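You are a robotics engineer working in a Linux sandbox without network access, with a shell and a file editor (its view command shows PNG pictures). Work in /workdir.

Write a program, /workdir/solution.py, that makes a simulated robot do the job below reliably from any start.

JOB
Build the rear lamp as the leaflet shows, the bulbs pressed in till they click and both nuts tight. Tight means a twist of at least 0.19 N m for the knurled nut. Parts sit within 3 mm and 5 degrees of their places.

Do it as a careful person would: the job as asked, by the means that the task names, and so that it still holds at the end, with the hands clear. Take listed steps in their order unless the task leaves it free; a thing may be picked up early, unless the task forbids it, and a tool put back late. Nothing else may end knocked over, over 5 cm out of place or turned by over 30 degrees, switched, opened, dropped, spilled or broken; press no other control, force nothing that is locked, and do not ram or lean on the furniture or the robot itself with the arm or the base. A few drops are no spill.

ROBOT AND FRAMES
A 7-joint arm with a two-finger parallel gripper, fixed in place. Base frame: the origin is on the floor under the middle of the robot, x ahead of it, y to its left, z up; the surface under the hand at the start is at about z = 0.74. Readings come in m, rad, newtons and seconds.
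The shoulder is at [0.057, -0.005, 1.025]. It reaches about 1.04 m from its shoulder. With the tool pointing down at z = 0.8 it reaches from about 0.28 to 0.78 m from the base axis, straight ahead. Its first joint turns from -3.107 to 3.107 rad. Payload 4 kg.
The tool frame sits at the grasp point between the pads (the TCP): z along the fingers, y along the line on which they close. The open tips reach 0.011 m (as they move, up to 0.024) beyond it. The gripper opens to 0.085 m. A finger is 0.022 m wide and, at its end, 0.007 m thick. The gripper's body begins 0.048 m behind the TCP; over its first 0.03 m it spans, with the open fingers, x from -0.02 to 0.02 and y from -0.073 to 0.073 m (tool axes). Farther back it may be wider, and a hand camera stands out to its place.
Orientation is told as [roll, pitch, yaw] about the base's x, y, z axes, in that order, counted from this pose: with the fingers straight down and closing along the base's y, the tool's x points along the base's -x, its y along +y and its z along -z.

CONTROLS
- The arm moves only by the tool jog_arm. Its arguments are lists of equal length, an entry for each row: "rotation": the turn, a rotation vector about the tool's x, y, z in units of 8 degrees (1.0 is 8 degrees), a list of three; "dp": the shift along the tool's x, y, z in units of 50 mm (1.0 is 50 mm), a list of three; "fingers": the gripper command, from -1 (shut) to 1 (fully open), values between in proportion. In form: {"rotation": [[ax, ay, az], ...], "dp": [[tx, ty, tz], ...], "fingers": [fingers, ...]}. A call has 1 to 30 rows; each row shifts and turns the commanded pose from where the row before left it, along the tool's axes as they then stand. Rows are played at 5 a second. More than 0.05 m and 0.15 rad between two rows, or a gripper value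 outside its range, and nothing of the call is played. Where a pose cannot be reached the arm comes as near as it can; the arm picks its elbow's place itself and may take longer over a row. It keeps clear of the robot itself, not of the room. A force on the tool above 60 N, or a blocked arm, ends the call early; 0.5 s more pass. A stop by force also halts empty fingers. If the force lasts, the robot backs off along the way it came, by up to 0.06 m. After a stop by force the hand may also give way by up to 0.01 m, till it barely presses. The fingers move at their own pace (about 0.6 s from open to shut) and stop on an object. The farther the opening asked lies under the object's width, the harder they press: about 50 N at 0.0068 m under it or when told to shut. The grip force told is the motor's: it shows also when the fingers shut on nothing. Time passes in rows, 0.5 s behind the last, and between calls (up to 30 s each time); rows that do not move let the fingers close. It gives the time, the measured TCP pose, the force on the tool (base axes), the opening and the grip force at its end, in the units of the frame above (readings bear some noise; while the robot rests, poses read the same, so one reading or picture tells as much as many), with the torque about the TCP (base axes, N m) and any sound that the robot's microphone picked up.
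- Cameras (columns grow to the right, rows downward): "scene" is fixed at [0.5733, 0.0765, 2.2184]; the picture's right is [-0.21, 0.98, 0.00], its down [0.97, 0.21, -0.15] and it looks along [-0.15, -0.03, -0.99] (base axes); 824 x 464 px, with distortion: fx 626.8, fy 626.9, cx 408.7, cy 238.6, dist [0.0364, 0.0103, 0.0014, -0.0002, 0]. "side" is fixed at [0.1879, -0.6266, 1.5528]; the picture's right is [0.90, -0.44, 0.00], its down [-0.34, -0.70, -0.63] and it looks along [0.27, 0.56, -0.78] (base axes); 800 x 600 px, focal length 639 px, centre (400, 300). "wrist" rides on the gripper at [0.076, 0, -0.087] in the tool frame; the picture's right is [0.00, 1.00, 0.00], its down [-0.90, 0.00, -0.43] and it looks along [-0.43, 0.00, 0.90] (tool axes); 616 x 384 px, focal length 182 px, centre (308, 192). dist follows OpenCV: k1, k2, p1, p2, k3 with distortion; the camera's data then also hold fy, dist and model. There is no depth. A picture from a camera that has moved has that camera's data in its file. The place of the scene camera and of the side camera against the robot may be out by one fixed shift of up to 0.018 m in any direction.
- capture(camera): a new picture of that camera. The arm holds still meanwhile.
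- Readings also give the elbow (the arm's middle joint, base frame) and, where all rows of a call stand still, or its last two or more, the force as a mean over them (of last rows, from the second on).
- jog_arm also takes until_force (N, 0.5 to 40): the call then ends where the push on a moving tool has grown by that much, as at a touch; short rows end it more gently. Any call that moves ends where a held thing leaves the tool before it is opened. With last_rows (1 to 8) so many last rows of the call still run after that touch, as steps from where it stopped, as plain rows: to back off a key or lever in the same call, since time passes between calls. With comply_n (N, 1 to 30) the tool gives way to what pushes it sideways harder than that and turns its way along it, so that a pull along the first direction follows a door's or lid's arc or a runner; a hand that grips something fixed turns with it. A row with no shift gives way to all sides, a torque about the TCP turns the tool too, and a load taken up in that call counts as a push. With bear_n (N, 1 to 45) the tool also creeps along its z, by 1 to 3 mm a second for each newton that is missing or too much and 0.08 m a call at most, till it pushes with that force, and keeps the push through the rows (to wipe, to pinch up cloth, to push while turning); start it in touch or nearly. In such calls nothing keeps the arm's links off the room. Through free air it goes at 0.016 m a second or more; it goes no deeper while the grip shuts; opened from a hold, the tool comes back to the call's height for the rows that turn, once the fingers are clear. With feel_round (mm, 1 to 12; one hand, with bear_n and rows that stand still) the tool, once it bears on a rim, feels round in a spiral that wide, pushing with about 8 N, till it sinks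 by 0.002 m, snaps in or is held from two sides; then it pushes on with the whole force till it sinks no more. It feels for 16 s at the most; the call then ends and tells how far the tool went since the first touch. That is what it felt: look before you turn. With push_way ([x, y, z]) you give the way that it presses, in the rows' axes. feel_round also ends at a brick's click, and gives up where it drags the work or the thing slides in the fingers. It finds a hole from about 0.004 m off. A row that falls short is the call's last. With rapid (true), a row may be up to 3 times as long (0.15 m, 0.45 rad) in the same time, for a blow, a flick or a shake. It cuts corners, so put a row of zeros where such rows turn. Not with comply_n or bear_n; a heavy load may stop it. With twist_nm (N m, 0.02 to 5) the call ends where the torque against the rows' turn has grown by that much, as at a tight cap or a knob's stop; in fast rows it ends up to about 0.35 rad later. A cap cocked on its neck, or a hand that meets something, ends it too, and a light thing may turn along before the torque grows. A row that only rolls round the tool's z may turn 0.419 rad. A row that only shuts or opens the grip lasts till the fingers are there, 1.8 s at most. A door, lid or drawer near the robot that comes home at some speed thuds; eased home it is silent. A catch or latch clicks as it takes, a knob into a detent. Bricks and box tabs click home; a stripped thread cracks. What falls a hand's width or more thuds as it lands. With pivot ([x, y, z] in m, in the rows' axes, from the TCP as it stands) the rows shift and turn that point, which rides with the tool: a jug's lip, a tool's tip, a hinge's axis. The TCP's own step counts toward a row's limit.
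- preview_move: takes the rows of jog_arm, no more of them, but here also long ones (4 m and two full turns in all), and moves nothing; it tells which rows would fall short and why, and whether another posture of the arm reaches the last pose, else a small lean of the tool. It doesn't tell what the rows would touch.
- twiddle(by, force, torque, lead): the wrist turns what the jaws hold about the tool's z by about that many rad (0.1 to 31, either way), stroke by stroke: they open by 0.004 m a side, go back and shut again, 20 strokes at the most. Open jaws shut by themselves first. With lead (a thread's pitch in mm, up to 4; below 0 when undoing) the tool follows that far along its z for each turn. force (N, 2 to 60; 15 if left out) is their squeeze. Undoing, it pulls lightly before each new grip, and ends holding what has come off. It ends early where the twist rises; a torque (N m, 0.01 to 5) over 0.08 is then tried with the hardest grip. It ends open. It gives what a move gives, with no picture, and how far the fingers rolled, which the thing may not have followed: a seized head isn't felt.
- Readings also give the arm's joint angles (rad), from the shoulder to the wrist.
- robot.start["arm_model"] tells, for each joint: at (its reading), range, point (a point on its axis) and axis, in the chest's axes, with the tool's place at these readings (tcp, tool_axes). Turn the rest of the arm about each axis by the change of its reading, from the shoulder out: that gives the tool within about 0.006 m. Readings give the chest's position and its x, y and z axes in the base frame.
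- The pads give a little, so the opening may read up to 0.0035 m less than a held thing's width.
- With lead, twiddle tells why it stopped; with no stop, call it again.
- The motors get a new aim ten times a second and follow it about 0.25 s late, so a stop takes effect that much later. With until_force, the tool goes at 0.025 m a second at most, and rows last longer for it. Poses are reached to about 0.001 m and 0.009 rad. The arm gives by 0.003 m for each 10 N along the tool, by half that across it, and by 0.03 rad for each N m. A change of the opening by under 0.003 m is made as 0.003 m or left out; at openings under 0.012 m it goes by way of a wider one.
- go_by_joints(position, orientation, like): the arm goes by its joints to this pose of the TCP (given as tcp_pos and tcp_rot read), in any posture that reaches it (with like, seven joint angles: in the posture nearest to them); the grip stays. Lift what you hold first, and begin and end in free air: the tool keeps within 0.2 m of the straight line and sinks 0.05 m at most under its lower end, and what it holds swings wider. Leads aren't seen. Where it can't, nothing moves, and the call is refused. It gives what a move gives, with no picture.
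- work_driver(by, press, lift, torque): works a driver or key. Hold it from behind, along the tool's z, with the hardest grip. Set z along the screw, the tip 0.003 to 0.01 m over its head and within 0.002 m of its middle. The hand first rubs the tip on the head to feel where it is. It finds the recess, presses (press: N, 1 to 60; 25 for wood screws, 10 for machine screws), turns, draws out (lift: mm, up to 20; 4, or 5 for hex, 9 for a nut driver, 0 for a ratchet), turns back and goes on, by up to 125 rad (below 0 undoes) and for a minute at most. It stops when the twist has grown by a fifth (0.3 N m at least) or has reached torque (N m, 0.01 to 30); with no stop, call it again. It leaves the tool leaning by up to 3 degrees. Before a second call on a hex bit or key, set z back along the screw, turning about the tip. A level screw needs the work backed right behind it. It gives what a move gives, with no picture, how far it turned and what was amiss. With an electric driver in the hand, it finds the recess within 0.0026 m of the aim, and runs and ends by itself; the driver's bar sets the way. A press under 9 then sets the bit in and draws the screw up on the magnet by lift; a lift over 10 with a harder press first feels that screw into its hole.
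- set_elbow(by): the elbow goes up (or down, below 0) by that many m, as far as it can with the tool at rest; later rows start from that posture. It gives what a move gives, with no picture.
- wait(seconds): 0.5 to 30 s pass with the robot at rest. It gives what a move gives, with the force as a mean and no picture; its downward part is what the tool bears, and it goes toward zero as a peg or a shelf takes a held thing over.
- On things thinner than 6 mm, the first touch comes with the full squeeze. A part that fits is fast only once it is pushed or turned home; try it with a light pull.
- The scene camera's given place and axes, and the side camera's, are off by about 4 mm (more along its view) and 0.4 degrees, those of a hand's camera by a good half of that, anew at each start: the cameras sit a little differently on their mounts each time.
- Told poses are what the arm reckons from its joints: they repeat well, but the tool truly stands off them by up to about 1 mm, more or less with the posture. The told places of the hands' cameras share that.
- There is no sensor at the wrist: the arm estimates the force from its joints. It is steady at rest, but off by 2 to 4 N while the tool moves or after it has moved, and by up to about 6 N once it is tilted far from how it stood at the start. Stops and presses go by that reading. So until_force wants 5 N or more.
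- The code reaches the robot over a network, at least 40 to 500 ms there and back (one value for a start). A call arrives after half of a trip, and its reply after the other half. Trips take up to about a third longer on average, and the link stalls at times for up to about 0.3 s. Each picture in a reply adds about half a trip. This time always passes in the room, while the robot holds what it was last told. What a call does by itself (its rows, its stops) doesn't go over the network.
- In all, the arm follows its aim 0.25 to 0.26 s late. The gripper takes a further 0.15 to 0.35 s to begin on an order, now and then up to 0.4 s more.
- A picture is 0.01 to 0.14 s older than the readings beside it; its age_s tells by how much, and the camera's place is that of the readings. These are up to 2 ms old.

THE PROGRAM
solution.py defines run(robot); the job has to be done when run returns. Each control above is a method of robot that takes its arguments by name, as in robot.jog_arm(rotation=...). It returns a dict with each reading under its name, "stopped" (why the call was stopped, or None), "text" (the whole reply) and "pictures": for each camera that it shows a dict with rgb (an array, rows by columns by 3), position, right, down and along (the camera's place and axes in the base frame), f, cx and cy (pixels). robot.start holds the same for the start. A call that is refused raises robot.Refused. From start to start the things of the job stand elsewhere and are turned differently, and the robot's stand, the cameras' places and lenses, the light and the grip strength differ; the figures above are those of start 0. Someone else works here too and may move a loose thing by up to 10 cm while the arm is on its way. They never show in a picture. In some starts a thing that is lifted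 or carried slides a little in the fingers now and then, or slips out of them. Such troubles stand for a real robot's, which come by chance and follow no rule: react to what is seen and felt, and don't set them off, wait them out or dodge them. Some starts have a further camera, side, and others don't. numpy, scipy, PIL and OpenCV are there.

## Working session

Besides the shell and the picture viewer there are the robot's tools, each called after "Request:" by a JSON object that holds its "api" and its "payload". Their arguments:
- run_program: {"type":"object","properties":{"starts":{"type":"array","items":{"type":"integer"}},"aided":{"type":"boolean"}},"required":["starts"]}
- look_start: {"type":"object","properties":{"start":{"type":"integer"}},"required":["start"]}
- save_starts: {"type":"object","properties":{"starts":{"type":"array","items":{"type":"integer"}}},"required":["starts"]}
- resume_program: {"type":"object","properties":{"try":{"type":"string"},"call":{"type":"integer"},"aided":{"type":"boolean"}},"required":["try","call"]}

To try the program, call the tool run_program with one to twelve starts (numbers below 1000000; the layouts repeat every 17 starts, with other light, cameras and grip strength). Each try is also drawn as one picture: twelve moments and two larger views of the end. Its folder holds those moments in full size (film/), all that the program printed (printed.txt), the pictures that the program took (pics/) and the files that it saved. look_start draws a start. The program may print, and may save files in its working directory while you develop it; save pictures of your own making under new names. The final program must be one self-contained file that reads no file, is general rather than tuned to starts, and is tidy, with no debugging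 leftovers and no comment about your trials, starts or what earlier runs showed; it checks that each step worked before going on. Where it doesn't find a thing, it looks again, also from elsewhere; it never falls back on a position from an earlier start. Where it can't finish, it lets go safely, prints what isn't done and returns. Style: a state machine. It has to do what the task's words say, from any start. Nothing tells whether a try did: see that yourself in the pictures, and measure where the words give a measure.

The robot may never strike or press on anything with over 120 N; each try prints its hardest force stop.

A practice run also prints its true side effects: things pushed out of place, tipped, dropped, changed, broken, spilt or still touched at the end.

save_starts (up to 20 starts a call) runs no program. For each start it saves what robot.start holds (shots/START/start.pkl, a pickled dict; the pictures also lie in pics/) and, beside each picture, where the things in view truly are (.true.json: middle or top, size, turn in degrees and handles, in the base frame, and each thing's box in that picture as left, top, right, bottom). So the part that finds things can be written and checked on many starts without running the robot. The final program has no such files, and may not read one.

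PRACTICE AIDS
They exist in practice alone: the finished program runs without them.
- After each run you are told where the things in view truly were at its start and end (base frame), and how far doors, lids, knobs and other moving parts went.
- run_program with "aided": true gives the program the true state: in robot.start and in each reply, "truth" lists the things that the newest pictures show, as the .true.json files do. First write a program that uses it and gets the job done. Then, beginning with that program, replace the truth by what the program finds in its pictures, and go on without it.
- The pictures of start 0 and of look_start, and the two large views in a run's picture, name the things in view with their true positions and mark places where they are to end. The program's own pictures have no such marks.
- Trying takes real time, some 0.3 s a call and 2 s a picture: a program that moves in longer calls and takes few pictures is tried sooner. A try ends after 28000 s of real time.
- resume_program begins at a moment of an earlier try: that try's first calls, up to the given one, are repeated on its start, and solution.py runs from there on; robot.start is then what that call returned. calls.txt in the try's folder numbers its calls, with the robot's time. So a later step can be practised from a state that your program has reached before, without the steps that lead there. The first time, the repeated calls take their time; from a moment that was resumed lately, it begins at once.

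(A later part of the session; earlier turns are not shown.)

```bash
cd /workdir && cat src/00_head.py src/10_geometry.py src/20_arm.py src/30_view.py
```

```text
"""Builds the rear lamp: gasket, reflector, bulbs, lenses, bezel, nuts."""
import copy
import functools
import itertools
import math
import re

import cv2
import numpy as np
from scipy.spatial.transform import Rotation

# ---------------------------------------------------------------- geometry

UP = np.array([0.0, 0.0, 1.0])
TOOL_DOWN = np.diag([-1.0, 1.0, -1.0])


def vec(*values):
    return np.array(values, float)


def norm(v):
    return float(np.linalg.norm(v))


def unit(v):
    return np.asarray(v, float) / max(norm(v), 1e-12)


def flat(v):
    return vec(v[0], v[1], 0.0)


def heading(angle):
    return vec(math.cos(angle), math.sin(angle), 0.0)


def bearing(v):
    return math.atan2(v[1], v[0])


def wrap(angle):
    return (angle + math.pi) % (2 * math.pi) - math.pi


def turn(rotvec):
    """Rotation matrix of a rotation vector."""
    return cv2.Rodrigues(np.asarray(rotvec, float).reshape(3, 1))[0]


def turn_of(matrix):
    """Rotation vector of a rotation matrix."""
    return Rotation.from_matrix(matrix).as_rotvec()


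def swing(a, b):
    """The smallest rotation vector that takes direction a to direction b."""
    axis = np.cross(a, b)
    return unit(axis) * math.atan2(norm(axis), float(np.dot(a, b)))


def count_near(place, others, within=0.03):
    return sum(norm(flat(place - other)) < within for other in others)


def box_corners(xs, ys, zs):
    return np.array([(x, y, z) for x in xs for y in ys for z in zs], float)


class Pose:
    """A rigid frame: origin p, axes in the columns of R."""

    def __init__(self, p=(0.0, 0.0, 0.0), R=None):
        self.p = np.array(p, float)
        self.R = np.eye(3) if R is None else np.array(R, float)

    def __matmul__(self, other):
        return Pose(self.p + self.R @ other.p, self.R @ other.R)

    def __call__(self, points):
        return np.asarray(points, float) @ self.R.T + self.p

    def inv(self):
        return Pose(-self.R.T @ self.p, self.R.T)

    def shifted(self, by):
        return Pose(self.p + by, self.R)

    def raised(self, by):
        return self.shifted(UP * by)

    def at_height(self, z):
        return self.raised(z - self.p[2])

    def nudged(self, x):
        """Shifted by x[:3] and turned by x[3:], both in its own axes."""
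        return self @ Pose(x[:3], turn(x[3:6]))

    @property
    def yaw(self):
        return bearing(self.R[:, 0])

    @property
    def tilt(self):
        return math.acos(min(1.0, abs(self.R[2, 2])))


def upright(p, yaw=0.0):
    return Pose(p, turn(UP * yaw))


def tool_axes(yaw, pitch=0.0, roll=0.0):
    """Tool axes; a positive pitch points the fingers towards the heading yaw, with the camera below."""
    return turn(UP * yaw) @ turn([roll, 0, 0]) @ turn([0, -pitch, 0]) @ TOOL_DOWN


# ---------------------------------------------------------------- the arm

OPEN = 0.085
ROW_SHIFT, ROW_TURN, MAX_ROWS = 0.05, math.radians(8), 30


def tip_reach(width):
    """How far the finger tips stand beyond the TCP at this opening."""
    return math.sqrt(0.0571 ** 2 - (width / 2 - 0.0049) ** 2) - 0.0327


class Trouble(Exception):
    """A step did not work; the state machine decides what to do about it."""


class Slip(Trouble):
    """The carried part has fallen."""


class Kinematics:
    """The arm's joints, from the model that the robot gives."""

    def __init__(self, start):
        model = start["arm_model"]
        chest = Pose(start["chest position"], np.array(start["chest axes"]).T)
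        self.at = np.array(model["at"])
        self.low, self.high = np.array(model["range"]).T
        self.points = chest(model["point"])
        self.axes = np.array([unit(chest.R @ a) for a in model["axis"]])
        self.tool = chest @ Pose(model["tcp"], Rotation.from_matrix(np.array(model["tool_axes"]).T).as_matrix())
        self.shoulder = vec(*self.points[0, :2], self.points[1, 2])
        self.upper = norm(self.points[3] - self.points[1])
        self.fore = norm(self.points[5] - self.points[3])
        self.hand = norm(self.tool.p - self.points[5])

    def forward(self, q):
        """The tool's pose, and each joint's point and axis."""
        R, p = np.eye(3), np.zeros(3)
        points, axes = np.empty((7, 3)), np.empty((7, 3))
        for i in range(7):
            points[i], axes[i] = R @ self.points[i] + p, R @ self.axes[i]
            R = R @ turn(self.axes[i] * (q[i] - self.at[i]))
            p = points[i] - R @ self.points[i]
        return Pose(p, R) @ self.tool, points, axes

    def slack(self, pose):
        """How much farther the wrist could stretch at this pose, in m."""
        return self.upper + self.fore - norm(pose.p - self.hand * pose.R[:, 2] - self.shoulder)

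    def solve(self, pose, q, keep_elbow_up=False):
        """The joint angles next to q that reach the pose, limits aside; None if there are none."""
        q = np.array(q, float)
        for _ in range(40):
            now, points, axes = self.forward(q)
            error = np.r_[pose.p - now.p, 0.3 * turn_of(pose.R @ now.R.T)]
            if norm(error) < 3e-4:
                return q
            J = np.vstack([np.cross(axes, now.p - points).T, 0.3 * axes.T])
            if keep_elbow_up:
                J[:, 2] = 0
            step = J.T @ np.linalg.solve(J @ J.T + 1e-4 * np.eye(6), error)
            q += step * min(1.0, 0.4 / max(np.abs(step).max(), 1e-9))
        return None

    def posture(self, pose):
        """The elbow-up joint angles for a pose; None if it is out of reach."""
        wrist = pose.p - self.hand * pose.R[:, 2] - self.shoulder
        a, b, c = self.upper, self.fore, norm(wrist)
        if not 0.25 < c < a + b - 0.002:
            return None
        lift = math.acos(wrist[2] / c) - math.acos((a * a + c * c - b * b) / (2 * a * c))
        bend = math.pi - math.acos((a * a + b * b - c * c) / (2 * a * b))
        q = vec(bearing(wrist), lift, 0, bend, 0, 0, 0)
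        straight, _, axes = self.forward(q)
        ahead, side = straight.R[:, 2], axes[5]
        q[5] = norm(swing(ahead, pose.R[:, 2]))
        q[4] = swing(side, unit(np.cross(ahead, pose.R[:, 2]))) @ axes[4]
        bent, _, axes = self.forward(q)
        q[6] = turn_of(pose.R @ bent.R.T) @ axes[6]
        return self.solve(pose, q, keep_elbow_up=True)

    def margin(self, q):
        """The least distance of any joint from its ends, in rad."""
        return -1.0 if q is None else float(np.minimum(q - self.low, self.high - q).min())

    def ease(self, pose):
        """Above 0 where the pose is well within reach and away from a straight wrist; 1 is ample."""
        q = self.posture(pose)
        if q is None:
            return -1.0
        return min(1.0, (self.slack(pose) - 0.008) / 0.04, (self.margin(q) - 0.15) / 0.35, (abs(q[5]) - 0.3) / 0.3)

    def follow(self, path, q):
        """The least joint margin along a path of poses."""
        least = math.inf
        for pose in path:
            q = self.solve(pose, q)
            if q is None:
                return -1.0
            least = min(least, self.margin(q))
        return least


def line(a, b, shift=0.04, extra_turns=0, least_rows=1):
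    """Poses from a to b, a row apart; the lean and the turn about the vertical change evenly."""
    leans = [swing(-UP, pose.R[:, 2]) for pose in (a, b)]
    yaws = [bearing((turn(-lean) @ pose.R @ TOOL_DOWN)[:, 0]) for lean, pose in zip(leans, (a, b))]
    spin = wrap(yaws[1] - yaws[0]) + 2 * math.pi * extra_turns
    rows = max(least_rows, math.ceil(norm(b.p - a.p) / shift), math.ceil((abs(spin) + norm(leans[1] - leans[0])) / 0.12))
    return [Pose(a.p + (b.p - a.p) * t,
                 turn(leans[0] + (leans[1] - leans[0]) * t) @ turn(UP * (yaws[0] + spin * t)) @ TOOL_DOWN)
            for t in np.arange(1, rows + 1) / rows]


def arc(a, b, centre, dip, extra_turns):
    """Poses from a to b that swing round a vertical axis, drawn in towards it by dip on the way."""
    start, end = flat(a.p - centre), flat(b.p - centre)
    sweep = wrap(bearing(end) - bearing(start))
    length = math.hypot(max(norm(start), norm(end)) * sweep, abs(norm(end) - norm(start)) + math.pi * dip)
    poses = line(a, b, 0.03, extra_turns, math.ceil(length / 0.035))
    for k, pose in enumerate(poses, 1):
        t = k / len(poses)
        radius = norm(start) + (norm(end) - norm(start)) * t
        radius = max(radius - dip * math.sin(math.pi * t), min(radius, 0.42))
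        pose.p[:2] = (centre + radius * heading(bearing(start) + sweep * t))[:2]
    return poses


class Arm:
    """Moves the tool to poses in the base frame and keeps the last readings."""

    def __init__(self, robot):
        self.robot = robot
        self.kin = Kinematics(robot.start)
        self.opening = robot.start["width"]
        self.load_width = None
        self.heard = ""
        self.read(robot.start)
        self.aim = self.pose

    def read(self, reply):
        self.reply = reply
        self.pose = Pose(reply["tcp_pos"], Rotation.from_euler("xyz", reply["tcp_rot"]).as_matrix() @ TOOL_DOWN)
        self.joints = np.array(reply["joint angles"])
        self.width = reply["width"]
        self.force = np.array(reply.get("mean force", reply["wrist_force"]))
        self.stopped = reply["stopped"] or ""
        self.heard += str(reply.get("heard") or "")

    def ask(self, name, **arguments):
        try:
            self.read(getattr(self.robot, name)(**arguments))
        except self.robot.Refused as refusal:
            raise Trouble(f"{name} was refused: {refusal}") from None

    def grips(self, width, wider=0.006):
        """Whether the fingers press on something of about that width; they get a second to do so."""
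        def pressing():
            return -0.006 < self.width - width < wider and self.reply["gripper_force"] > 4

        if not pressing():
            stopped = self.stopped
            self.ask("wait", seconds=1.0)
            self.stopped = stopped
        return pressing()

    def call(self, name, **arguments):
        """Runs a control that leaves the aim where the tool ends, and watches the load."""
        self.ask(name, **arguments)
        self.aim = self.pose
        if self.load_width and not self.grips(self.load_width):
            self.load_width = None
            raise Slip("the part left the fingers")

    def jog(self, rows, **options):
        """Plays poses as the rows of one call; returns the number of the row that the tool got to."""
        steps = [a.inv() @ b for a, b in zip([self.aim] + rows, rows)]
        self.call("jog_arm", rotation=[(turn_of(step.R) / ROW_TURN).tolist() for step in steps],
                  dp=[(step.p / ROW_SHIFT).tolist() for step in steps],
                  fingers=[float(np.clip(2 * self.opening / OPEN - 1, -1, 1))] * len(steps), **options)
        reached = int(np.argmin([self.miss(row) for row in rows])) if self.stopped else len(rows) - 1
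        aim = Pose(self.pose.p, rows[reached].R) if self.stopped else rows[reached]
        if norm(turn_of(aim.R.T @ self.pose.R)) < 0.03 and norm(aim.p - self.pose.p) < (0.04 if self.force[2] > 15 else 0.025):
            self.aim = aim
        return reached

    def play(self, path, **options):
        """Plays a path, also on past a jolt of the load in the fingers; False if the robot stopped early."""
        jolts = 0
        while path:
            path = path[self.jog(path[:MAX_ROWS], **options) + 1:]
            if "left the tool" in self.stopped and jolts < 3:
                jolts += 1
                path = line(self.aim, path[0]) + path[1:] if path else path
            elif self.stopped:
                return False
        return True

    def miss(self, goal, lever=0.1):
        """How far the tool is from a goal; turns count by their effect at the lever's length."""
        return norm(goal.p - self.pose.p) + lever * norm(turn_of(goal.R @ self.pose.R.T))

    def move(self, goal, shift=0.04, **options):
        """A straight move; False if it was stopped."""
        return self.play(line(self.aim, goal, shift), **options)

    def feel(self, height, shift, force=6.0):
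        """Goes straight down to a height of the TCP; False if it touched something before."""
        return self.move(self.aim.at_height(height), shift, until_force=force)

    def settle(self, goal, lever=0.03, within=0.0006, tries=4):
        """Takes out what is left between the measured pose and a goal close by."""
        for _ in range(tries):
            if self.miss(goal, lever) < within:
                break
            shift, spin = goal.p - self.pose.p, turn_of(goal.R @ self.pose.R.T)
            path = line(self.aim, Pose(self.aim.p + 0.7 * shift, turn(0.7 * spin) @ self.aim.R))
            self.play(path + path[-1:])
        self.aim = Pose(self.pose.p, self.aim.R)

    def press(self, most):
        """Pushes straight down, a little harder each time, till something clicks; steers out any sideways push."""
        start, unloaded = self.pose, self.force
        for _ in range(24):
            if self.heard or self.force[2] > most or self.pose.p[2] < start.p[2] - 0.008:
                break
            steer = flat(0.0002 * (self.force - unloaded) + 0.5 * (start.p - self.pose.p))
            if not self.move(self.aim.shifted(steer - 0.002 * UP), 0.0012):
                break
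        self.move(start, 0.008)

    def grip(self, opening):
        if opening > self.width:
            self.load_width = None
        if opening != self.opening:
            self.opening = opening
            self.play([self.aim])

    def rest(self):
        self.play([self.aim] * 2)

    def repose(self, goal):
        """Goes by the joints to a pose high above the bench, with the elbow up; in stages if they have far to turn."""
        posture = self.kin.posture(goal)
        if self.kin.margin(posture) <= 0:
            raise Trouble("a pose is out of reach")
        for stage in np.linspace(self.joints, posture, int(abs(posture - self.joints)[:6].max() / 1.3) + 2)[1:]:
            pose = self.kin.forward(stage)[0]
            angles = Rotation.from_matrix(pose.R @ TOOL_DOWN).as_euler("xyz")
            self.call("go_by_joints", position=pose.p.tolist(), orientation=angles.tolist(), like=stage.tolist())

    def hulls(self):
        """Convex pieces that together hold the whole arm."""
        _, joints, _ = self.kin.forward(self.joints)
        ball = np.array([unit(p) for p in box_corners((-1, 0, 1), (-1, 0, 1), (-1, 0, 1))])
        chain = [(self.kin.shoulder - UP * 0.3, 0.13), (self.kin.shoulder, 0.08), (joints[3], 0.08), (joints[5], 0.07),
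                 (self.pose((0.02, 0, -0.15)), 0.085), (self.pose((0, 0, -0.03)), 0.08)]
        return [np.vstack([a + ra * ball, b + rb * ball]) for (a, ra), (b, rb) in zip(chain, chain[1:])]


# ---------------------------------------------------------------- pictures and edge fitting

CAMERA_AT = vec(0.0757, 0.0, -0.0856)


def hand_hulls(width):
    """Convex pieces of the gripper in the tool frame, as the hand camera sees them."""
    tip, y = tip_reach(width), width / 2
    pad = box_corners((-0.011, 0.011), (y, y + 0.0075), (tip, tip - 0.038))
    back = np.vstack([box_corners((-0.008, 0.008), (y + 0.004, y + 0.011), (tip - 0.01,)),
                      box_corners((-0.0135, 0.0135), (y + 0.001, y + 0.021), (tip - 0.036, tip - 0.052))])
    links = np.vstack([box_corners((-0.0195, 0.0195), (y + 0.001, y + 0.016), (tip - 0.04,)),
                       box_corners((-0.0195, 0.0195), (y + 0.016, y + 0.033), (tip - 0.047,)),
                       box_corners((-0.0195, 0.0195), (0.004, 0.075), (-0.085,))])
    body = box_corners((-0.03, 0.03), (-0.03, 0.03), (-0.05, -0.085))
    return [body] + [piece * (1, side, 1) for piece in (pad, back, links) for side in (1, -1)]


class View:
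    """A picture with its camera; for the hand camera also the tool's pose and what the gripper hides."""

    def __init__(self, picture, width=None, mount=None):
        self.rgb = np.asarray(picture["rgb"], np.float32)
        self.size = vec(self.rgb.shape[1], self.rgb.shape[0])
        self.focal = vec(picture["f"], picture.get("fy", picture["f"]))
        self.centre = vec(picture["cx"], picture["cy"]) - 0.5
        self.distortion = picture.get("dist")
        axes = np.array([picture["right"], picture["down"], picture["along"]]).T
        self.told = Pose(picture["position"], Rotation.from_matrix(axes).as_matrix())
        self.camera = self.told
        self.width = width
        self.open = np.ones(self.rgb.shape[:2], np.uint8)
        if mount is not None:
            self.tool = self.told @ mount.told.inv()
            self.camera = self.tool @ mount.true
            for hull in hand_hulls(width):
                self.hide(self.tool(hull))

    def soft(self):
        """The picture, smoothed and with its colour cast taken out."""
        return cv2.GaussianBlur(self.rgb, (0, 0), 0.6) * self.gains

    def vivid(self):
        """The picture with a further channel that sets warm colours off against all others, lit or not."""
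        r, _, b = cv2.split(self.rgb * self.gains)
        return np.dstack([0.5 * self.rgb, 110 * np.tanh((r - b - 15) / 35)])

    def gains(self):
        return (BENCH_RGB / bench_colour(self)).astype(np.float32)

    def project(self, points, camera=None):
        camera = camera or self.camera
        local = (np.asarray(points, float) - camera.p) @ camera.R
        xy = local[..., :2] / np.maximum(local[..., 2:], 1e-3)
        if self.distortion is not None:
            k1, k2, p1, p2, k3 = self.distortion
            x, y = xy[..., 0], xy[..., 1]
            r2 = np.minimum(x * x + y * y, 4.0)
            gain = 1 + r2 * (k1 + r2 * (k2 + r2 * k3))
            xy = np.stack([x * gain + 2 * p1 * x * y + p2 * (r2 + 2 * x * x),
                           y * gain + p1 * (r2 + 2 * y * y) + 2 * p2 * x * y], -1)
        return xy * self.focal + self.centre

    def hide(self, points, grow=2):
        """Leaves the outline of a convex body out of all later measurements."""
        hull = cv2.convexHull(np.clip(self.project(points), -4000, 4000).round().astype(np.int32))
        cv2.fillConvexPoly(self.open, hull, 0)
        cv2.polylines(self.open, [hull], True, 0, 2 * grow - 1)

    def masked(self, hulls, afresh=False):
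        """A twin of this view with further bodies left out."""
        twin = copy.copy(self)
        twin.open = np.ones_like(self.open) if afresh else self.open.copy()
        for hull in hulls:
            twin.hide(hull)
        return twin

    def sample(self, image, pixels, how=cv2.INTER_LINEAR):
        pixels = np.clip(pixels, -100, 10000).astype(np.float32)
        grid = pixels.reshape(len(pixels), -1, 2)
        values = cv2.remap(image, grid[..., 0], grid[..., 1], how, borderMode=cv2.BORDER_CONSTANT)
        return values.reshape(pixels.shape[:-1] + image.shape[2:])

    def sees(self, points):
        return self.sample(self.open, self.project(points), cv2.INTER_NEAREST) > 0

    def tint_at(self, name, points):
        """How much the picture looks like that kind of surface at each point; 0 where it is hidden."""
        return tint_of(name, self.sample(self.soft, self.project(points))) * self.sees(points)

    def find_edges(self, points, tangents, reach, vivid):
        """Looks across each model edge for a change of colour: its pixel, its normal and its strength."""
        at = self.project(points)
        along = self.project(points + 1e-4 * tangents) - at
        along /= np.maximum(np.linalg.norm(along, axis=1, keepdims=True), 1e-9)
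        normal = np.stack([-along[:, 1], along[:, 0]], 1)
        offsets = np.arange(-reach - 1, reach + 1.01, 0.25)
        across = at[:, None] + offsets[None, :, None] * normal[:, None]
        image = self.vivid if vivid else self.rgb
        profile = sum(self.sample(image, across + side * along[:, None], cv2.INTER_CUBIC) for side in (-0.7, 0, 0.7))
        slope = np.linalg.norm(profile[:, 4:] - profile[:, :-4], axis=2) / 3
        offsets = offsets[2:-2]
        peak = (slope[:, 1:-1] >= slope[:, :-2]) & (slope[:, 1:-1] >= slope[:, 2:])
        merit = np.sqrt(slope[:, 1:-1]) * np.exp(-0.5 * (offsets[1:-1] / (0.9 * reach)) ** 2) * peak
        best, rows = merit.argmax(1) + 1, np.arange(len(at))
        left, top, right = (slope[rows, best + k] for k in (-1, 0, 1))
        offset = offsets[best] + 0.125 * (left - right) / np.minimum(left - 2 * top + right, -1e-6)
        seen = self.sample(self.open, across[:, ::4], cv2.INTER_NEAREST).min(1) > 0
        return at + np.clip(offset, -reach, reach)[:, None] * normal, normal, top * (merit.max(1) > 0), seen


class Mount:
    """The hand camera in the tool frame: as the robot tells it, and as it truly sits."""

    def __init__(self):
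        lean = math.asin(0.4305)
        along = vec(-math.sin(lean), 0, math.cos(lean))
        self.told = Pose(CAMERA_AT, np.array([[0, 1, 0], np.cross(along, [0, 1, 0]), along]).T)
        self.true = self.told


class Edges:
    """Points on a model's edges, in its own frame, with their tangents."""

    def __init__(self, *pieces, vivid=False):
        self.vivid = vivid
        self.points = np.vstack([piece[0] for piece in pieces])
        self.tangents = np.vstack([piece[1] for piece in pieces])


def ring(centre, radius, count):
    """A level circle: points, tangents and outward normals."""
    angles = (np.arange(count) + 0.5) * 2 * math.pi / count
    out = np.stack([np.cos(angles), np.sin(angles), np.zeros(count)], 1)
    return np.array(centre) + radius * out, np.cross(UP, out), out


def only(piece, keep):
    return tuple(part[keep] for part in piece)


def facing(piece, eye):
    """Which points of a rim have their wall turned towards the eye."""
    return np.einsum("ij,ij->i", eye - piece[0], piece[2]) > 0


def flanks(centre, radius, low, high, eye, count):
    """The two outlines of an upright cylinder."""
    towards = flat(eye - np.array(centre))
    angle = math.acos(min(1.0, radius / max(norm(towards), 1e-6)))
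    points = [flat(centre) + radius * heading(bearing(towards) + side * angle) + UP * z
              for side in (1, -1) for z in np.linspace(low, high, count)]
    return np.array(points), np.repeat([UP, -UP], count, axis=0)


class Fit:
    """The result of matching a model to pictures."""

    def __init__(self, x, count, seen):
        self.x, self.count, self.share, self.merit = x, count, count / max(seen, 1), 2 * count - seen


def fit_edges(items, sigma, reaches=(6, 3, 1.5, 1.5), least=10.0):
    """Finds the parameters x, with the prior spreads sigma, that lay model edges on picture edges.

    Each item is (view, model, place): model(eye) gives the edges seen from a point, and place(x) gives
    the model's pose and the camera's (None for the view's own).
    """
    sigma = np.array(sigma, float)
    x = np.zeros(len(sigma))
    for reach in reaches:
        matches, seen_count = [], 0
        for view, model, place in items:
            pose, camera = place(x)
            back = view.camera @ (camera or view.camera).inv() @ pose
            edges = model(back.inv()(view.camera.p))
            pixels, normals, strength, seen = view.find_edges(back(edges.points), edges.tangents @ back.R.T, reach, edges.vivid)
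            good = seen & (strength > least)
            seen_count += int(seen.sum())
            matches.append((view, place, edges.points[good], pixels[good], normals[good]))

        def misses(u):
            parts = []
            for view, place, points, pixels, normals in matches:
                pose, camera = place(u * sigma)
                parts.append(np.einsum("ij,ij->i", view.project(pose(points), camera) - pixels, normals))
            return np.concatenate(parts)

        u, scale = x / sigma, max(0.35, reach / 4)
        for _ in range(4):
            miss = misses(u)
            slopes = np.stack([(misses(u + 1e-3 * e) - miss) * 1e3 for e in np.eye(len(u))], 1)
            for _ in range(3):
                weight = 1 / (1 + (miss / scale) ** 2) / (3 * scale) ** 2
                information = slopes.T @ (slopes * weight[:, None]) + np.eye(len(u))
                step = -np.linalg.solve(information, slopes.T @ (weight * miss) + u)
                u, miss = u + step, miss + slopes @ step
        x = u * sigma
    return Fit(x, int((np.abs(misses(u)) < 0.7).sum()), seen_count)
```

```bash
cd /workdir && cat src/35_stencil.py src/40_parts.py
```

```text
# ---------------------------------------------------------------- finding things by colour and shape

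TABLE = 0.74
BENCH_RGB = vec(110, 140, 156)


def ramp(x, start, end):
    return np.clip((x - start) / (end - start), 0, 1)


def bench_colour(view):
    """The colour of the bench top in this picture: the bluest of the common ones."""
    spots = np.array([heading(a) * r + UP * TABLE for a in np.arange(-1.2, 1.7, 0.02) for r in np.arange(0.25, 0.95, 0.01)])
    colours = view.sample(view.rgb, view.project(spots[view.sees(spots)]))
    colours = colours[colours.sum(1) > 150]
    if len(colours) < 50:
        return BENCH_RGB
    blue = (colours[:, 2] - colours[:, 0]) / (colours.sum(1) + 30)
    middle = np.sort(blue)[int(0.88 * len(blue))]
    for _ in range(4):
        middle = blue[abs(blue - middle) < 0.025].mean()
    return np.median(colours[abs(blue - middle) < 0.025], 0)


def tint_of(name, colours):
    """How much each colour looks like that kind of surface, from 0 to 1."""
    if name.startswith("no "):
        return 1 - tint_of(name[3:], colours)
    r, g, b = np.moveaxis(colours, -1, 0)
    total = r + g + b + 30
    warm, leafy, light = (r - b) / total, (2 * g - r - b) / total, (r + g + b) / float(BENCH_RGB.sum())
    plain = [(abs(leafy - 0.02), 0.13, 0.07)]
    grey = plain + [(warm, -0.08, -0.045), (warm, 0.13, 0.07)]
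    ramps = {"bench": plain + [(warm, -0.045, -0.075)],
             "grey": grey,
             "dark": grey + [(light, 1.15, 0.75)],
             "pale": grey + [(light, 0.75, 1.15)],
             "white": grey + [(light, 1.0, 1.4)],
             "green": [(leafy, 0.1, 0.17), (warm, 0.06, 0.0)],
             "amber": [(warm, 0.24, 0.34), (leafy, -0.3, -0.15), (light, 0.45, 0.7)],
             "red": [(leafy, -0.15, -0.3)],
             "wood": [(warm, 0.04, 0.12), (leafy, -0.25, -0.12)],
             "brass": [(warm, 0.0, 0.14), (leafy, 0.02, 0.08)]}
    return math.prod(ramp(*limits) for limits in ramps[name])


class Stencil:
    """How a thing looks from above. Each layer is (tint, region(x, y), weight); the score is their product."""

    def __init__(self, half, cell, yaws, least, *layers):
        self.half, self.cell, self.yaws, self.least, self.layers = half, cell, yaws, least, layers

    def grid(self, radius):
        ticks = np.arange(-math.ceil(radius / self.cell), math.ceil(radius / self.cell) + 1) * self.cell
        return np.meshgrid(ticks, ticks, indexing="ij")

    def scores(self, view, points, yaws):
        """How well the picture shows the thing at each point of a grid, for each of its turns."""
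        pixels = view.project(points)
        seen = view.sample(view.open, pixels, cv2.INTER_NEAREST).astype(np.float32)
        plans = [view.sample(tint_of(tint, view.soft), pixels) * seen for tint, _, _ in self.layers]
        u, v = self.grid(self.half)
        scores = np.ones((len(yaws), *seen.shape), np.float32)
        for score, yaw in zip(scores, yaws):
            along, across = u * math.cos(yaw) + v * math.sin(yaw), v * math.cos(yaw) - u * math.sin(yaw)
            for plan, (_, region, weight) in zip(plans, self.layers):
                mask = region(along, across).astype(np.float32)
                tint, share = (cv2.filter2D(image, -1, mask / mask.sum()) for image in (plan, seen))
                score *= np.clip(tint / np.maximum(0.7 * share + 0.3, 0.6), 0, 1) ** weight
        return scores

    def find(self, views, centre, radius, yaws=None, leniency=1.0):
        """The places within radius of centre and at its height where the views show the thing, as (score, pose), best first."""
        x, y = self.grid(radius + self.half)
        yaws = self.yaws if yaws is None else yaws
        each = [self.scores(view, np.stack([x, y, 0 * x], -1) + centre, yaws) for view in views]
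        scores = 0.65 * np.min(each, axis=0) + 0.35 * np.max(each, axis=0)
        best = scores.max(0) * (np.hypot(x, y) < radius)
        found = []
        while len(found) < 4 and best.max() > leniency * self.least:
            i, j = np.unravel_index(best.argmax(), best.shape)
            found.append((float(best[i, j]), upright(centre + vec(x[i, j], y[i, j], 0), yaws[scores[:, i, j].argmax()])))
            best[np.hypot(x - x[i, j], y - y[i, j]) < min(self.half, 0.05)] = 0
        return found


def disc(inner, outer, places=(0.0,)):
    return lambda x, y: sum((inner <= np.hypot(x - at, y)) & (np.hypot(x - at, y) < outer) for at in places) > 0


def strip(half_x, y_from, y_to):
    return lambda x, y: (abs(x) < half_x) & (y_from <= abs(y)) & (abs(y) < y_to)


def without(region, gap):
    return lambda x, y: region(x, y) & ~gap(x, y)


HALF_TURN, FULL_TURN = np.radians(np.arange(0, 180, 5)), np.radians(np.arange(0, 360, 30))


# ---------------------------------------------------------------- the kit
# Each part's frame sits in the middle of its underside, z up; a plate's x runs along it.
# The housing's frame sits in the middle of its top face, x towards the amber end.

PITCH, STUD_X, STUD_R, STUD_TOP = 0.062, 0.125, 0.003, 0.036
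SOCKET_TOP, HOUSING_TOP = 0.014, 0.032
PLATE_HALF = vec(0.14, 0.029)
LENS_R, LENS_BORE, LENS_TOP, FLANGE_R, FLANGE_TOP = 0.023, 0.0208, 0.032, 0.0265, 0.003
NUT_R, NUT_TOP, COLLAR_R, NUT_COLLAR = 0.013, 0.017, 0.0075, 0.0065
CAP_R, CAP_TOP, GLASS_R, BULB_TOP = 0.0072, 0.018, 0.009, 0.038
BULB_LIES = math.radians(85)
SOCKETS, STUDS = (PITCH, 0.0, -PITCH), (STUD_X, -STUD_X)
LAMP_HALF, LAMP_TOP, RAIL_TOP = vec(0.1428, 0.0318), SOCKET_TOP + LENS_TOP, 0.014
PAD_DEPTH, FINGER_HALF = 0.007, 0.011
STIFF = 1e-5
LAMP_BODY = box_corners(*[(-h, h) for h in LAMP_HALF], (-0.02, SOCKET_TOP))
JIG_BOARD = box_corners((-0.1594, 0.1594), (-0.0515, 0.0515), (-HOUSING_TOP, -0.0215))


def rounded_rectangle(half, corner, z):
    """The rim of a plate: points, tangents and outward normals."""
    points, normals = [], []
    for side in (1, -1):
        for x in np.linspace(-1, 1, 45) * (half[0] - corner):
            points.append((x, side * half[1], z))
            normals.append((0, side, 0))
        for y in np.linspace(-1, 1, 8) * (half[1] - corner):
            points.append((side * half[0], y, z))
            normals.append((side, 0, 0))
        for angle in (0.3, 0.8, 1.3, -0.3, -0.8, -1.3):
            out = heading(angle) * (side, 1, 1)
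            points.append(vec(*((half - corner) * np.sign(out[:2])), z) + corner * out)
            normals.append(out)
    return np.array(points), np.cross(UP, normals), np.array(normals, float)


def lathe(profile, centre=(0, 0, 0)):
    """Points on a turned body, from its (radius, height) profile."""
    return np.vstack([ring(vec(*centre) + UP * z, radius, 48)[0] for radius, z in profile])


def outline(body, eye, count):
    """The outline of a convex body as seen from the eye."""
    look = turn(swing(UP, unit(body.mean(0) - eye)))
    local = (body - eye) @ look
    image = (1000 * local[:, :2] / local[:, 2:]).astype(np.float32)
    corners = cv2.convexHull(image, returnPoints=False).ravel()
    corners = np.r_[corners, corners[0]]
    ends = np.r_[0, np.cumsum(np.linalg.norm(np.diff(image[corners], axis=0), axis=1))]
    at = (np.arange(count) + 0.5) * ends[-1] / count
    piece = np.searchsorted(ends, at) - 1
    steps = np.diff(body[corners], axis=0)[piece]
    part = (at - ends[piece]) / (ends[piece + 1] - ends[piece])
    return body[corners][piece] + steps * part[:, None], steps / np.linalg.norm(steps, axis=1, keepdims=True)


def clean_rim(rim, eye):
    """The stretches of a top rim that hide their wall, so that they make one edge only."""
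    sight = eye - rim[0]
    return only(rim, np.einsum("ij,ij->i", sight, rim[2]) < 0.04 * np.linalg.norm(sight, axis=1))


def hole(centre, radius, count):
    points, tangents, out = ring(centre, radius, count)
    return points, tangents, -out


def housing_edges(eye, covered=0.0):
    """What shows of the housing while the plates on it reach up to that height."""
    pieces = [flanks((x, 0, 0), STUD_R, covered + 0.004, STUD_TOP - 0.003, eye, 8) for x in STUDS]
    pieces = [only(piece, np.full(16, norm(flat(eye) - (x, 0, 0)) > 0.3 * eye[2])) for piece, x in zip(pieces, STUDS)]
    if covered <= SOCKET_TOP:
        pieces += [hole((x, 0, SOCKET_TOP), 0.0075, 24) for x in SOCKETS]
    if covered < SOCKET_TOP:
        pieces += [clean_rim(ring((x, 0, SOCKET_TOP), 0.0107, 24), eye) for x in SOCKETS]
    if covered == 0:
        pieces.append(clean_rim(rounded_rectangle(LAMP_HALF, 0.0144, 0.0), eye))
    return Edges(*pieces)


def jig_edges(eye):
    return Edges(outline(JIG_BOARD, eye, 160), vivid=True)


def pad_edges(width):
    """The edges of the pads' inner faces, in the tool frame."""
    tip = tip_reach(width)
    ends = [(x, side * width / 2, tip) for side in (1, -1) for x in np.linspace(-0.008, 0.006, 8)]
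    backs = [(-0.0107, side * width / 2, tip - z) for side in (1, -1) for z in np.linspace(0.004, 0.03, 12)]
    return Edges((np.array(ends), np.tile([1.0, 0, 0], (len(ends), 1))), (np.array(backs), np.tile(UP, (len(backs), 1))))


def fit_pose(sights, guess, sigma, reaches=(6, 3, 1.5, 1.5)):
    """Refines a pose from (view, model) pairs; sigma tells how far it may shift and turn in its own axes."""
    fit = fit_edges([(view, model, lambda x: (guess.nudged(x), None)) for view, model in sights], sigma, reaches)
    return guess.nudged(fit.x), fit


def calibrate(views, mount, housing):
    """Finds the hand camera's true seat and the housing together, from the housing, its jig and the open fingers."""
    def seat(x):
        return Pose(mount.true.p + x[:3], turn(x[3:6]) @ mount.true.R)

    def housing_at(x):
        return housing.nudged(vec(*x[6:9], 0, 0, x[9]))

    def items_of(view):
        def on_housing(x):
            return housing_at(x), view.tool @ seat(x)

        return [(view, housing_edges, on_housing), (view.masked([housing(LAMP_BODY)]), jig_edges, on_housing),
                (view.masked([], afresh=True), lambda eye: pad_edges(view.width), lambda x: (view.tool, view.tool @ seat(x)))]

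    fit = fit_edges([item for view in views for item in items_of(view)],
                    [0.004] * 3 + [0.007] * 3 + [0.006, 0.006, 0.0002, 0.04], (8, 6, 4, 2, 1.5, 1.5))
    return seat(fit.x), housing_at(fit.x), fit


class Grasp:
    """A way to take a part: the pads close on the anchor, with the finger tips no lower than the floor.

    From a direct grasp the part can be fitted; from the others it is first laid down elsewhere, and from one
    that rights it a part that lies on its side can be stood up. A grasp of no width is a hook: the closed
    fingers go into a window of the part, to draw it nearer.
    """

    def __init__(self, anchor, floor, yaw, pitch, width, gap, cost, direct=False, rights=False, roll=0.0):
        R = tool_axes(yaw, pitch, roll)
        tip = anchor + PAD_DEPTH * R[:, 2]
        tip[2] = max(tip[2], floor + FINGER_HALF * abs(math.sin(pitch)))
        self.tool = Pose(tip - tip_reach(width) * R[:, 2], R)
        self.width, self.opening, self.cost, self.direct, self.rights = width, width + 2 * gap, cost, direct, rights


def attitudes(middle, tilts, yaws=FULL_TURN):
    """Poses with the part's point at that height in the origin, and its axis tilted every way."""
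    return [Pose(R=turn(UP * yaw) @ turn([0, tilt, 0])) @ Pose(UP * -middle) for tilt in tilts for yaw in yaws]


def on_end(middle, step):
    """Upright and upside-down poses with the part's point at that height in the origin, or a step beside it."""
    return [Pose(by, turn([0, tilt, 0])) @ Pose(UP * -middle)
            for tilt in (0.0, math.pi) for by in box_corners((0, -step, step), (0, -step, step), (0,))]


class Part:
    """What all parts share. The heights of a fitting are those of the underside, above the housing's top:

    it is lined up at entry, lowered towards aim, let go if it got as deep as enough, and ends at seat.
    """

    squeeze, wider = 0.003, 0.006
    lever = 0.03
    aside = 0.0
    headings = ()
    swivels, skids, sway, creep = (0.0,), (), (0.01, 0.015, 0.01), 0.0006
    foot = np.zeros((1, 3))
    play = (0.002, 0.002, 0.0003, 0.002, 0.002, STIFF)
    tumble = (0.005, 0.005, 0.005, 0.3, 0.3, STIFF)

    def coloured(self, pose):
        """The points at which the part shows its colour."""
        return pose(self.skin)

    def colour_share(self, view, pose):
        points = self.coloured(pose)
        return float(view.tint_at(self.tint, points).sum() / max(view.sees(points).sum(), len(points) / 3))

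    def credit(self, views, pose):
        """How far marks other than its edges bear out a pose, from 0 to 1."""
        return 1.0

    def lowest(self, pose):
        return pose(self.body)[:, 2].min()

    def lying(self, pose):
        """How the part comes to rest when it is let go in this pose."""
        return upright(flat(pose.p) + UP * TABLE, pose.yaw)

    def layings(self, pose):
        """The turns about the line between the pads that may be made before the part is laid down, best first."""
        return [lambda across: np.eye(3)]

    def seat_yaws(self, held):
        """The part's turns on the lamp that bring the hand to one of the allowed headings."""
        return [angle - bearing(held.R[1]) + math.pi / 2 for angle in self.headings]


class Plate(Part):
    """A flat part with three windows and a stud hole at each end."""

    squeeze, lever, aside = 0.06, STUD_X, 0.07
    swivels, sway = (0.0, 0.12, -0.12, 0.25, -0.25), (0.02, 0.06, 0.01)
    skids = (0.004, -0.004, 0.008, -0.008, 0.012, -0.012)
    foot = box_corners(STUDS, (0,), (0,))
    play = (0.002, 0.002, 0.0005, 0.01, 0.005, 0.02)
    tumble = (0.006, 0.006, 0.006, 0.2, 0.08, 0.05)
    skin = box_corners((-0.135, -0.113, -0.095, -0.031, 0.031, 0.095, 0.113, 0.135), (-0.02, 0.02), (0.004,))
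    attitudes = [Pose(R=turn([roll, pitch, 0])) for roll in (0, 0.35, -0.35) for pitch in (0, 0.12, -0.12, 0.24, -0.24)]

    def __init__(self, name, tint, thickness, window, seat, entry, enough, dip, collar=0.0):
        self.name, self.tint, self.thickness, self.window, self.collar = name, tint, thickness, window, collar
        self.seat, self.entry, self.aim, self.enough, self.dip = seat, entry, seat - 0.003, enough, dip
        self.body = box_corners(np.linspace(-1, 1, 9) * PLATE_HALF[0], PLATE_HALF[1] * vec(-1, 1), (0, thickness + collar))
        self.plan_height = RAIL_TOP + thickness
        face, windows = without(strip(0.135, 0, 0.026), disc(0, window + 0.003, SOCKETS)), disc(window - 0.012, window - 0.003, SOCKETS)
        self.stencil = Stencil(0.15, 0.004, HALF_TURN, 0.4, (tint, face, 1.5), ("no " + tint, windows, 0.7),
                               ("bench", strip(0.13, 0.034, 0.044), 0.5))
        shade = "dark" if tint == "grey" else tint
        self.blobs = [Stencil(0.15, 0.004, HALF_TURN, 0.2, (shade, face, 1.5), ("no " + shade, windows, 0.3),
                              ("no " + shade, strip(0.13, 0.034, 0.044), 0.5))]

    def edges(self, eye):
        top = self.thickness
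        pieces = [clean_rim(rounded_rectangle(PLATE_HALF, 0.0123, top), eye)]
        pieces += [ring((x, 0, top), 0.0033, 12) for x in STUDS]
        pieces += [clean_rim(hole((x, 0, top + self.collar), self.window, 36), eye) for x in SOCKETS]
        return Edges(*pieces)

    def guesses(self, spot):
        level = [(spot.at_height(TABLE + z), [0.005, 0.005, 0.0005, 0.002, 0.002, 0.05], 1.0) for z in (RAIL_TOP, 0.0)]
        leaning = [(spot.at_height(TABLE + 0.01).nudged(vec(0, 0, 0, roll, 0, 0)), [0.005, 0.005, 0.005, 0.12, 0.06, 0.05], 0.9)
                   for roll in (0.0, 0.3, -0.3)]
        return level + leaning

    def grasps(self, pose):
        roll = abs(pose.R[2, 1])
        width, sag = 2 * PLATE_HALF[1] * math.sqrt(1 - roll ** 2) + self.thickness * roll, PLATE_HALF[1] * roll
        found = []
        for side in (1, -1):
            yaw = bearing(-side * pose.R[:, 0])
            for x, cost in ((0.031, 0.0), (0.0, 0.2), (0.06, 0.4), (-0.031, 0.5), (-0.07, 1.0), (0.08, 1.0)):
                anchor = pose((side * x, 0, 0)) - UP * sag
                found += [Grasp(anchor, max(TABLE + 0.001, anchor[2] - self.dip), yaw, pitch, width, gap,
                                cost + 2 * abs(pitch) + tightness + 20 * max(0.0, roll - 0.1), roll < 0.06 and abs(x) < 0.065)
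                          for pitch in (0.0, -0.2, 0.2, -0.4, 0.4, -0.7) for gap, tightness in ((0.01, 0), (0.005, 0.3), (0.0025, 0.6))]
            if self.window > 0.02:
                found += [Grasp(pose((x, 0, 0)), TABLE + 0.001, yaw + math.pi / 2, pitch, PITCH - 2 * self.window + 0.004, 0.014,
                                0.5 + 2 * abs(pitch)) for x in (-PITCH / 2, PITCH / 2) for pitch in (0.0, -0.4, -0.7, -0.85)]
        if self.window > 0.015:
            found += [Grasp(pose((0, 0, self.thickness)), TABLE + 0.003, bearing(-pose.p), -pitch, 0.0, 0.0,
                            pitch + (1 if roll > 0.06 else -1)) for pitch in (0.0, 0.3, 0.5, 0.65, 0.8, 0.95)]
        return found + self.leaning_grasps(pose)

    def leaning_grasps(self, pose):
        """Grasps that lean sideways with a plate that is propped up on something."""
        cost = 3.0 if abs(pose.R[2, 1]) > 0.06 else math.inf
        return [Grasp(pose((side * x, 0, PAD_DEPTH - self.dip)), TABLE, bearing(-side * pose.R[:, 1]) - math.pi / 2, pitch,
                      2 * PLATE_HALF[1], gap, cost + 10 * abs(x - 0.03) + 2 * abs(pitch) - 60 * gap, abs(x) < 0.065,
                      roll=math.asin(-side * pose.R[2, 1]))
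                for side in (1, -1) for x in (0.031, 0.0, 0.06, -0.031, -0.07, 0.08)
                for pitch in (0.0, -0.3, 0.3, -0.6) for gap in (0.008, 0.003)]

    def on_edge(self, pose, tool):
        """The pose of a leaning plate that the closing fingers have stood up between them."""
        face = tool.R[:, 1] * np.sign(tool.R[:, 1] @ pose.R[:, 2])
        middle = pose.p - face * (face @ (pose.p - tool.p) + self.thickness / 2)
        return Pose(middle, turn(swing(pose.R[:, 2], face)) @ pose.R).at_height(self.lowest(pose) + PLATE_HALF[1])

    def seat_yaws(self, held):
        return [0.0, math.pi]


class Turned(Part):
    """A round part that stands on its underside and is taken by its waist."""

    creep = 0.0002

    def guesses(self, spot):
        step = self.radius / 3.3
        return [(spot.at_height(TABLE).shifted(by), [step, step, 0.0003, 0.002, 0.002, STIFF], 1.0)
                for by in box_corners((0, -step, step), (0, -step, step), (0,))]

    def grasps(self, pose):
        axis = pose.R[:, 2]
        yaws = FULL_TURN if abs(axis[2]) > 0.98 else bearing(axis) + FULL_TURN[::6]
        return [Grasp(pose((0, 0, self.waist)), self.lowest(pose) + self.clearance, yaw, pitch, 2 * self.radius, self.gap,
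                      2 * abs(pitch), axis[2] > 0.995 and abs(pitch) <= self.steepest,
                      axis[2] < 0.7 and tool_axes(yaw, pitch)[:, 2] @ axis < -0.7)
                for yaw in yaws for pitch in (0.0, -0.2, 0.2, -0.4, 0.4, -0.6, 0.6, -0.8, -1.0)]

    def lying(self, pose):
        return super().lying(pose) if pose.R[2, 2] > 0.7 else pose

    def layings(self, pose):
        def turned_to(tilt, across):
            axis = pose.R[:, 2]
            return turn(across * (tilt - math.atan2(axis @ np.cross(across, UP), axis[2])))

        return [functools.partial(turned_to, tilt) for tilt in (0.0, 0.3, -0.3, 1.6, -1.6) if math.cos(tilt) > pose.R[2, 2] - 0.4]


class Lens(Turned):
    radius, waist, clearance, gap, steepest = LENS_R, 0.019, 0.008, 0.012, 0.4
    dome = lathe([(LENS_R, FLANGE_TOP), (LENS_R, LENS_TOP - 0.002), (LENS_R - 0.0017, LENS_TOP - 0.0003)])
    body = np.vstack([dome, lathe([(FLANGE_R, 0), (FLANGE_R, FLANGE_TOP)])])[::4]
    skin, brim = lathe([(0.017, 0.008), (0.017, 0.026)])[::6], ring((0, 0, 0), (LENS_BORE + FLANGE_R) / 2, 16)[0]
    attitudes = attitudes(LENS_TOP / 2, (0.45, 0.95, 1.5)) + on_end(LENS_TOP / 2, 0.005)
    plan_height, squeeze, wider, aside = 0.025, 0.0035, 0.01, 0.08
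    seat = SOCKET_TOP
    entry, aim, enough = seat + 0.01, seat + 0.0015, seat + 0.004
    headings = (0.0, math.pi)

    def __init__(self, colour):
        self.name = colour + " lens"
        self.tint, shade = ("grey", "pale") if colour == "white" else (colour, colour)
        self.stencil = Stencil(0.05, 0.002, [0.0], 0.45, (colour, disc(0, 0.021), 2.0), ("no " + shade, disc(0.036, 0.048), 2.0))
        self.blobs = [Stencil(0.05, 0.002, [0.0], 0.2, (self.tint, disc(0, 0.02), 2.0), (shade, disc(0, 0.025), 0.7),
                              ("no " + colour, disc(0.032, 0.044), 1.0), ("no " + self.tint, disc(0.032, 0.044), 0.3)),
                      Stencil(0.05, 0.002, [0.0], 0.2, (colour, disc(LENS_BORE, FLANGE_R), 2.0), ("no bench", disc(0, LENS_BORE), 2.0),
                              ("no " + colour, disc(0.032, 0.044), 2.0))]

    def coloured(self, pose):
        """The inside of a lens that lies upside down may be dark, so its brim counts then."""
        return pose(self.brim if pose.R[2, 2] < -0.9 else self.skin)

    def edges(self, eye):
        dome = outline(self.dome, eye, 64)
        top, flange = ring((0, 0, LENS_TOP - 0.001), LENS_R - 0.0004, 48), ring((0, 0, FLANGE_TOP), FLANGE_R, 48)
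        if eye[2] < 0:
            return Edges(only(dome, dome[0][:, 2] > 0.012 - 0.02 * unit(eye)[2]), ring((0, 0, 0), FLANGE_R, 64),
                         ring((0, 0, 0), LENS_BORE, 32))
        return Edges(only(dome, dome[0][:, 2] > 0.012), only(top, facing(top, eye)), only(flange, facing(flange, eye)))


class Nut(Turned):
    name, tint = "nut", "grey"
    radius, waist, clearance, gap, steepest = NUT_R, 0.013, 0.002, 0.009, 0.0
    wheel = lathe([(NUT_R, NUT_COLLAR), (NUT_R, NUT_TOP - 0.0005)])
    body = np.vstack([wheel, lathe([(COLLAR_R, 0)])])[::4]
    skin = ring((0, 0, NUT_TOP - 0.003), 0.008, 12)[0]
    rim = np.array([heading(math.pi + angle) * radius + UP * z for angle in np.arcsin(np.linspace(-0.85, 0.85, 9))
                    for radius, heights in ((NUT_R, (0.008, 0.0107, 0.0133, 0.016)), (COLLAR_R, (0.001, 0.0035))) for z in heights])
    beside_rim = np.vstack([box_corners((-0.011,), np.linspace(-0.009, 0.009, 7), (0.02,)),
                            box_corners((-0.004,), (-0.016, 0.016), (0.009, 0.015)),
                            box_corners((-0.005,), (-0.011, 0.011), (0.0, 0.003)),
                            box_corners((-0.006,), (-0.004, 0, 0.004), (-0.003,))])
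    attitudes = attitudes(0.011, (0.4, 0.75)) + on_end(0.01, 0.003)
    plan_height = 0.014
    seat = 0.023
    entry, aim, enough = STUD_TOP + 0.003, STUD_TOP - 0.012, STUD_TOP - 0.004
    headings = FULL_TURN
    stencil = Stencil(0.03, 0.0015, [0.0], 0.45, ("grey", disc(0.004, 0.012), 1.5), ("no wood", disc(0, 0.018), 2.0),
                      ("no grey", disc(0.02, 0.029), 2.0), ("bench", disc(0.02, 0.029), 0.5))
    blobs = [Stencil(0.03, 0.0015, [0.0], 0.3, (tint, disc(0, 0.011), 1.0), ("no " + tint, disc(0.018, 0.026), 1.0))
             for tint in ("grey", "pale")]

    def edges(self, eye):
        rise = unit(eye - UP * NUT_TOP / 2)[2]
        top = [ring((0, 0, NUT_TOP - 0.0005), NUT_R - 0.0001, 40), ring((0, 0, NUT_TOP), STUD_R, 20)]
        if rise > 0.6:
            return Edges(*top)
        under = [ring((0, 0, 0), COLLAR_R, 24), ring((0, 0, 0), STUD_R, 12)]
        return Edges(outline(self.wheel, eye, 48), *(top if rise > 0.2 else under if rise < -0.2 else []))

    def credit(self, views, pose):
        """The upper face has a dark hole; unless it gleams, it is of one shade, which ends at its edge."""
        z, radius = (NUT_TOP, NUT_R) if pose.R[2, 2] > 0 else (0.0, COLLAR_R)
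        plain = False
        for view in views:
            hole, face, beyond = (view.sample(view.soft, view.project(pose(lathe([(r, z) for r in radii]))))
                                  for radii in ([0.0008], np.linspace(0.0052, radius - 0.0018, 3), [radius + 0.0028]))
            shade = np.median(face, 0)
            if hole.mean() >= 0.5 * shade.mean():
                return 0.0
            inside, outside = ((abs(colours - shade).max(1) < 0.17 * shade.mean()).mean() for colours in (face, beyond))
            plain |= inside > 0.9 and outside < 0.5
        return 1.0 if plain else 0.5

    def shows_knurl(self, view, pose):
        """Whether the side of the rim that faces the camera is striped."""
        angles = bearing(pose.inv()(view.camera.p)) + np.linspace(-0.9, 0.9, 40)
        points = [[heading(angle) * NUT_R + UP * z for angle in angles] for z in (0.009, 0.0115, 0.014)]
        shades = view.sample(view.rgb, view.project(pose(points)), cv2.INTER_CUBIC).mean((0, 2))[None]
        return (shades - cv2.GaussianBlur(shades, (0, 0), 3)).std() > 6


class Bulb(Part):
    name, tint, squeeze = "bulb", "brass", 0.0025
    cap = lathe([(CAP_R - 0.0015, 0), (CAP_R, 0.0018), (CAP_R, CAP_TOP)])
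    glass = lathe([(CAP_R, CAP_TOP), (GLASS_R, CAP_TOP + 0.004), (GLASS_R, BULB_TOP - 0.004), (0.006, BULB_TOP)])
    body = np.vstack([cap, glass])[::6]
    skin = box_corners((-0.003, 0.003), (-0.003, 0.003), (0.004, 0.009, 0.014))
    attitudes = attitudes(CAP_TOP / 2, (0.9, 1.48, 1.95))
    plan_height = 0.009
    play = (0.0005, 0.002, 0.003, 0.1, 0.02, STIFF)
    seat = 0.0
    entry, aim, enough = SOCKET_TOP + 0.003, SOCKET_TOP - 0.009, SOCKET_TOP - 0.006
    headings = [side * angle for side in (1, -1) for angle in (0.7, 1.0, 1.3, 1.84, 2.14, 2.44)]
    stencil = Stencil(0.025, 0.0015, [0.0], 0.3, ("brass", disc(0, 0.007), 1.0),
                      ("no wood", disc(0.014, 0.024), 1.5), ("bench", disc(0.014, 0.024), 0.5))
    blobs = [Stencil(0.025, 0.0015, [0.0], 0.15, ("brass", disc(0, 0.007), 1.0), ("no brass", disc(0.014, 0.022), 1.0))]

    def edges(self, eye):
        cap, glass = outline(self.cap, eye, 56), outline(self.glass, eye, 24)
        neck = ring((0, 0, CAP_TOP), CAP_R, 24)
        return Edges(only(cap, cap[0][:, 2] < CAP_TOP - 0.001), only(neck, facing(neck, eye)),
                     only(glass, glass[0][:, 2] > CAP_TOP + 0.003), vivid=True)

    def credit(self, views, pose):
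        """The glass looks grey; unlike a stretch of wooden rail, the cap differs in colour from what lies beyond its ends."""
        if np.mean([view.tint_at("grey", pose(self.skin + UP * CAP_TOP)) for view in views]) < 0.35:
            return 0.0
        for view in views:
            colours = view.sample(view.soft, view.project(pose(box_corners((0,), (0,), (-0.005, CAP_TOP / 2, CAP_TOP + 0.005)))))
            if np.ptp(colours, axis=0).max() > 0.2 * colours.mean():
                return 1.0
        return 0.0

    def stands(self, view, place):
        """Whether a picture from straight above shows the top of the cap, through the glass, as a warm disc in that place."""
        cap, around = (view.sample(view.soft, view.project(place(ring(UP * CAP_TOP, radius, 16)[0]))) @ (1, 0, -1)
                       for radius in (0.0045, 0.0135))
        return np.percentile(cap, 15) > np.percentile(around, 85)

    def guesses(self, spot):
        return [(spot.at_height(TABLE + 0.0077) @ attitude, [0.0005, 0.003, 0.003, 0.3, 0.03, STIFF], 1.0)
                for attitude in attitudes(CAP_TOP / 2, (BULB_LIES,))]

    def lying(self, pose):
        return upright(flat(pose.p) + UP * (TABLE + 0.007), bearing(pose.R[:, 2])) @ Pose(R=turn([0, BULB_LIES, 0]))

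    def grasps(self, pose):
        along, floor = bearing(pose.R[:, 2]), self.lowest(pose) + 0.002
        slope = float(np.clip(math.acos(pose.R[2, 2]) - BULB_LIES, -0.75, 0.25))
        found = [Grasp(pose((0, 0, 0.027)), floor + 0.001, along, -math.pi / 4 - slope, 2 * GLASS_R, gap, cost, True)
                 for gap, cost in ((0.01, 0.0), (0.005, 0.3))]
        for flip in (0.0, math.pi):
            for pitch in (0.0, -0.4, 0.4, -0.7, -0.9):
                for skew in (0.0, 0.4, -0.4):
                    cost = abs(pitch) + 2 * abs(skew)
                    found.append(Grasp(pose((0, 0, 0.024)), floor, along + flip + skew, pitch, 2 * GLASS_R, 0.007 + 0.02 * abs(skew), cost))
                found.append(Grasp(pose((0, 0, BULB_TOP / 2)), floor, along + flip + math.pi / 2, pitch, BULB_TOP, 0.008, 1 + abs(pitch)))
        return found


GASKET = Plate("gasket", "green", 0.004, 0.0118, seat=0.0, entry=STUD_TOP + 0.003, enough=0.02, dip=0.003)
REFLECTOR = Plate("reflector", "pale", 0.010, 0.0175, seat=0.004, entry=STUD_TOP + 0.003, enough=0.02, dip=0.001, collar=0.006)
BEZEL = Plate("bezel", "grey", 0.006, 0.0238, seat=SOCKET_TOP + FLANGE_TOP, entry=LAMP_TOP + 0.003, enough=0.025, dip=0.002)
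PLATES, NUT, BULB = (GASKET, REFLECTOR, BEZEL), Nut(), Bulb()
STEPS = ([(GASKET, 0.0), (REFLECTOR, 0.0)] + [(BULB, x) for x in SOCKETS]
         + [(Lens(colour), x) for colour, x in zip(("amber", "red", "white"), SOCKETS)]
         + [(BEZEL, 0.0)] + [(NUT, x) for x in STUDS])

HOUSING_STENCIL = Stencil(0.17, 0.004, HALF_TURN, 0.2, ("dark", without(strip(0.135, 0, 0.028), disc(0, 0.015, SOCKETS)), 2.0),
                          ("wood", strip(0.16, 0.036, 0.054), 0.7), ("no dark", strip(0.16, 0.036, 0.054), 0.5),
                          ("no bench", disc(0, 0.022, SOCKETS), 1.0))
LEAFLET_STENCIL = Stencil(0.24, 0.005, None, 0.2, ("white", lambda x, y: (abs(y) < 0.205) & (0 < x) & (x < 0.025), 1.0),
                          ("no bench", lambda x, y: (abs(y) < 0.2) & (0 < x) & (x < 0.1), 2.0),
                          ("bench", lambda x, y: (abs(y) < 0.22) & (-0.03 < x) & (x < 0), 1.0),
                          ("bench", strip(0.015, 0.215, 0.235), 0.3))
```

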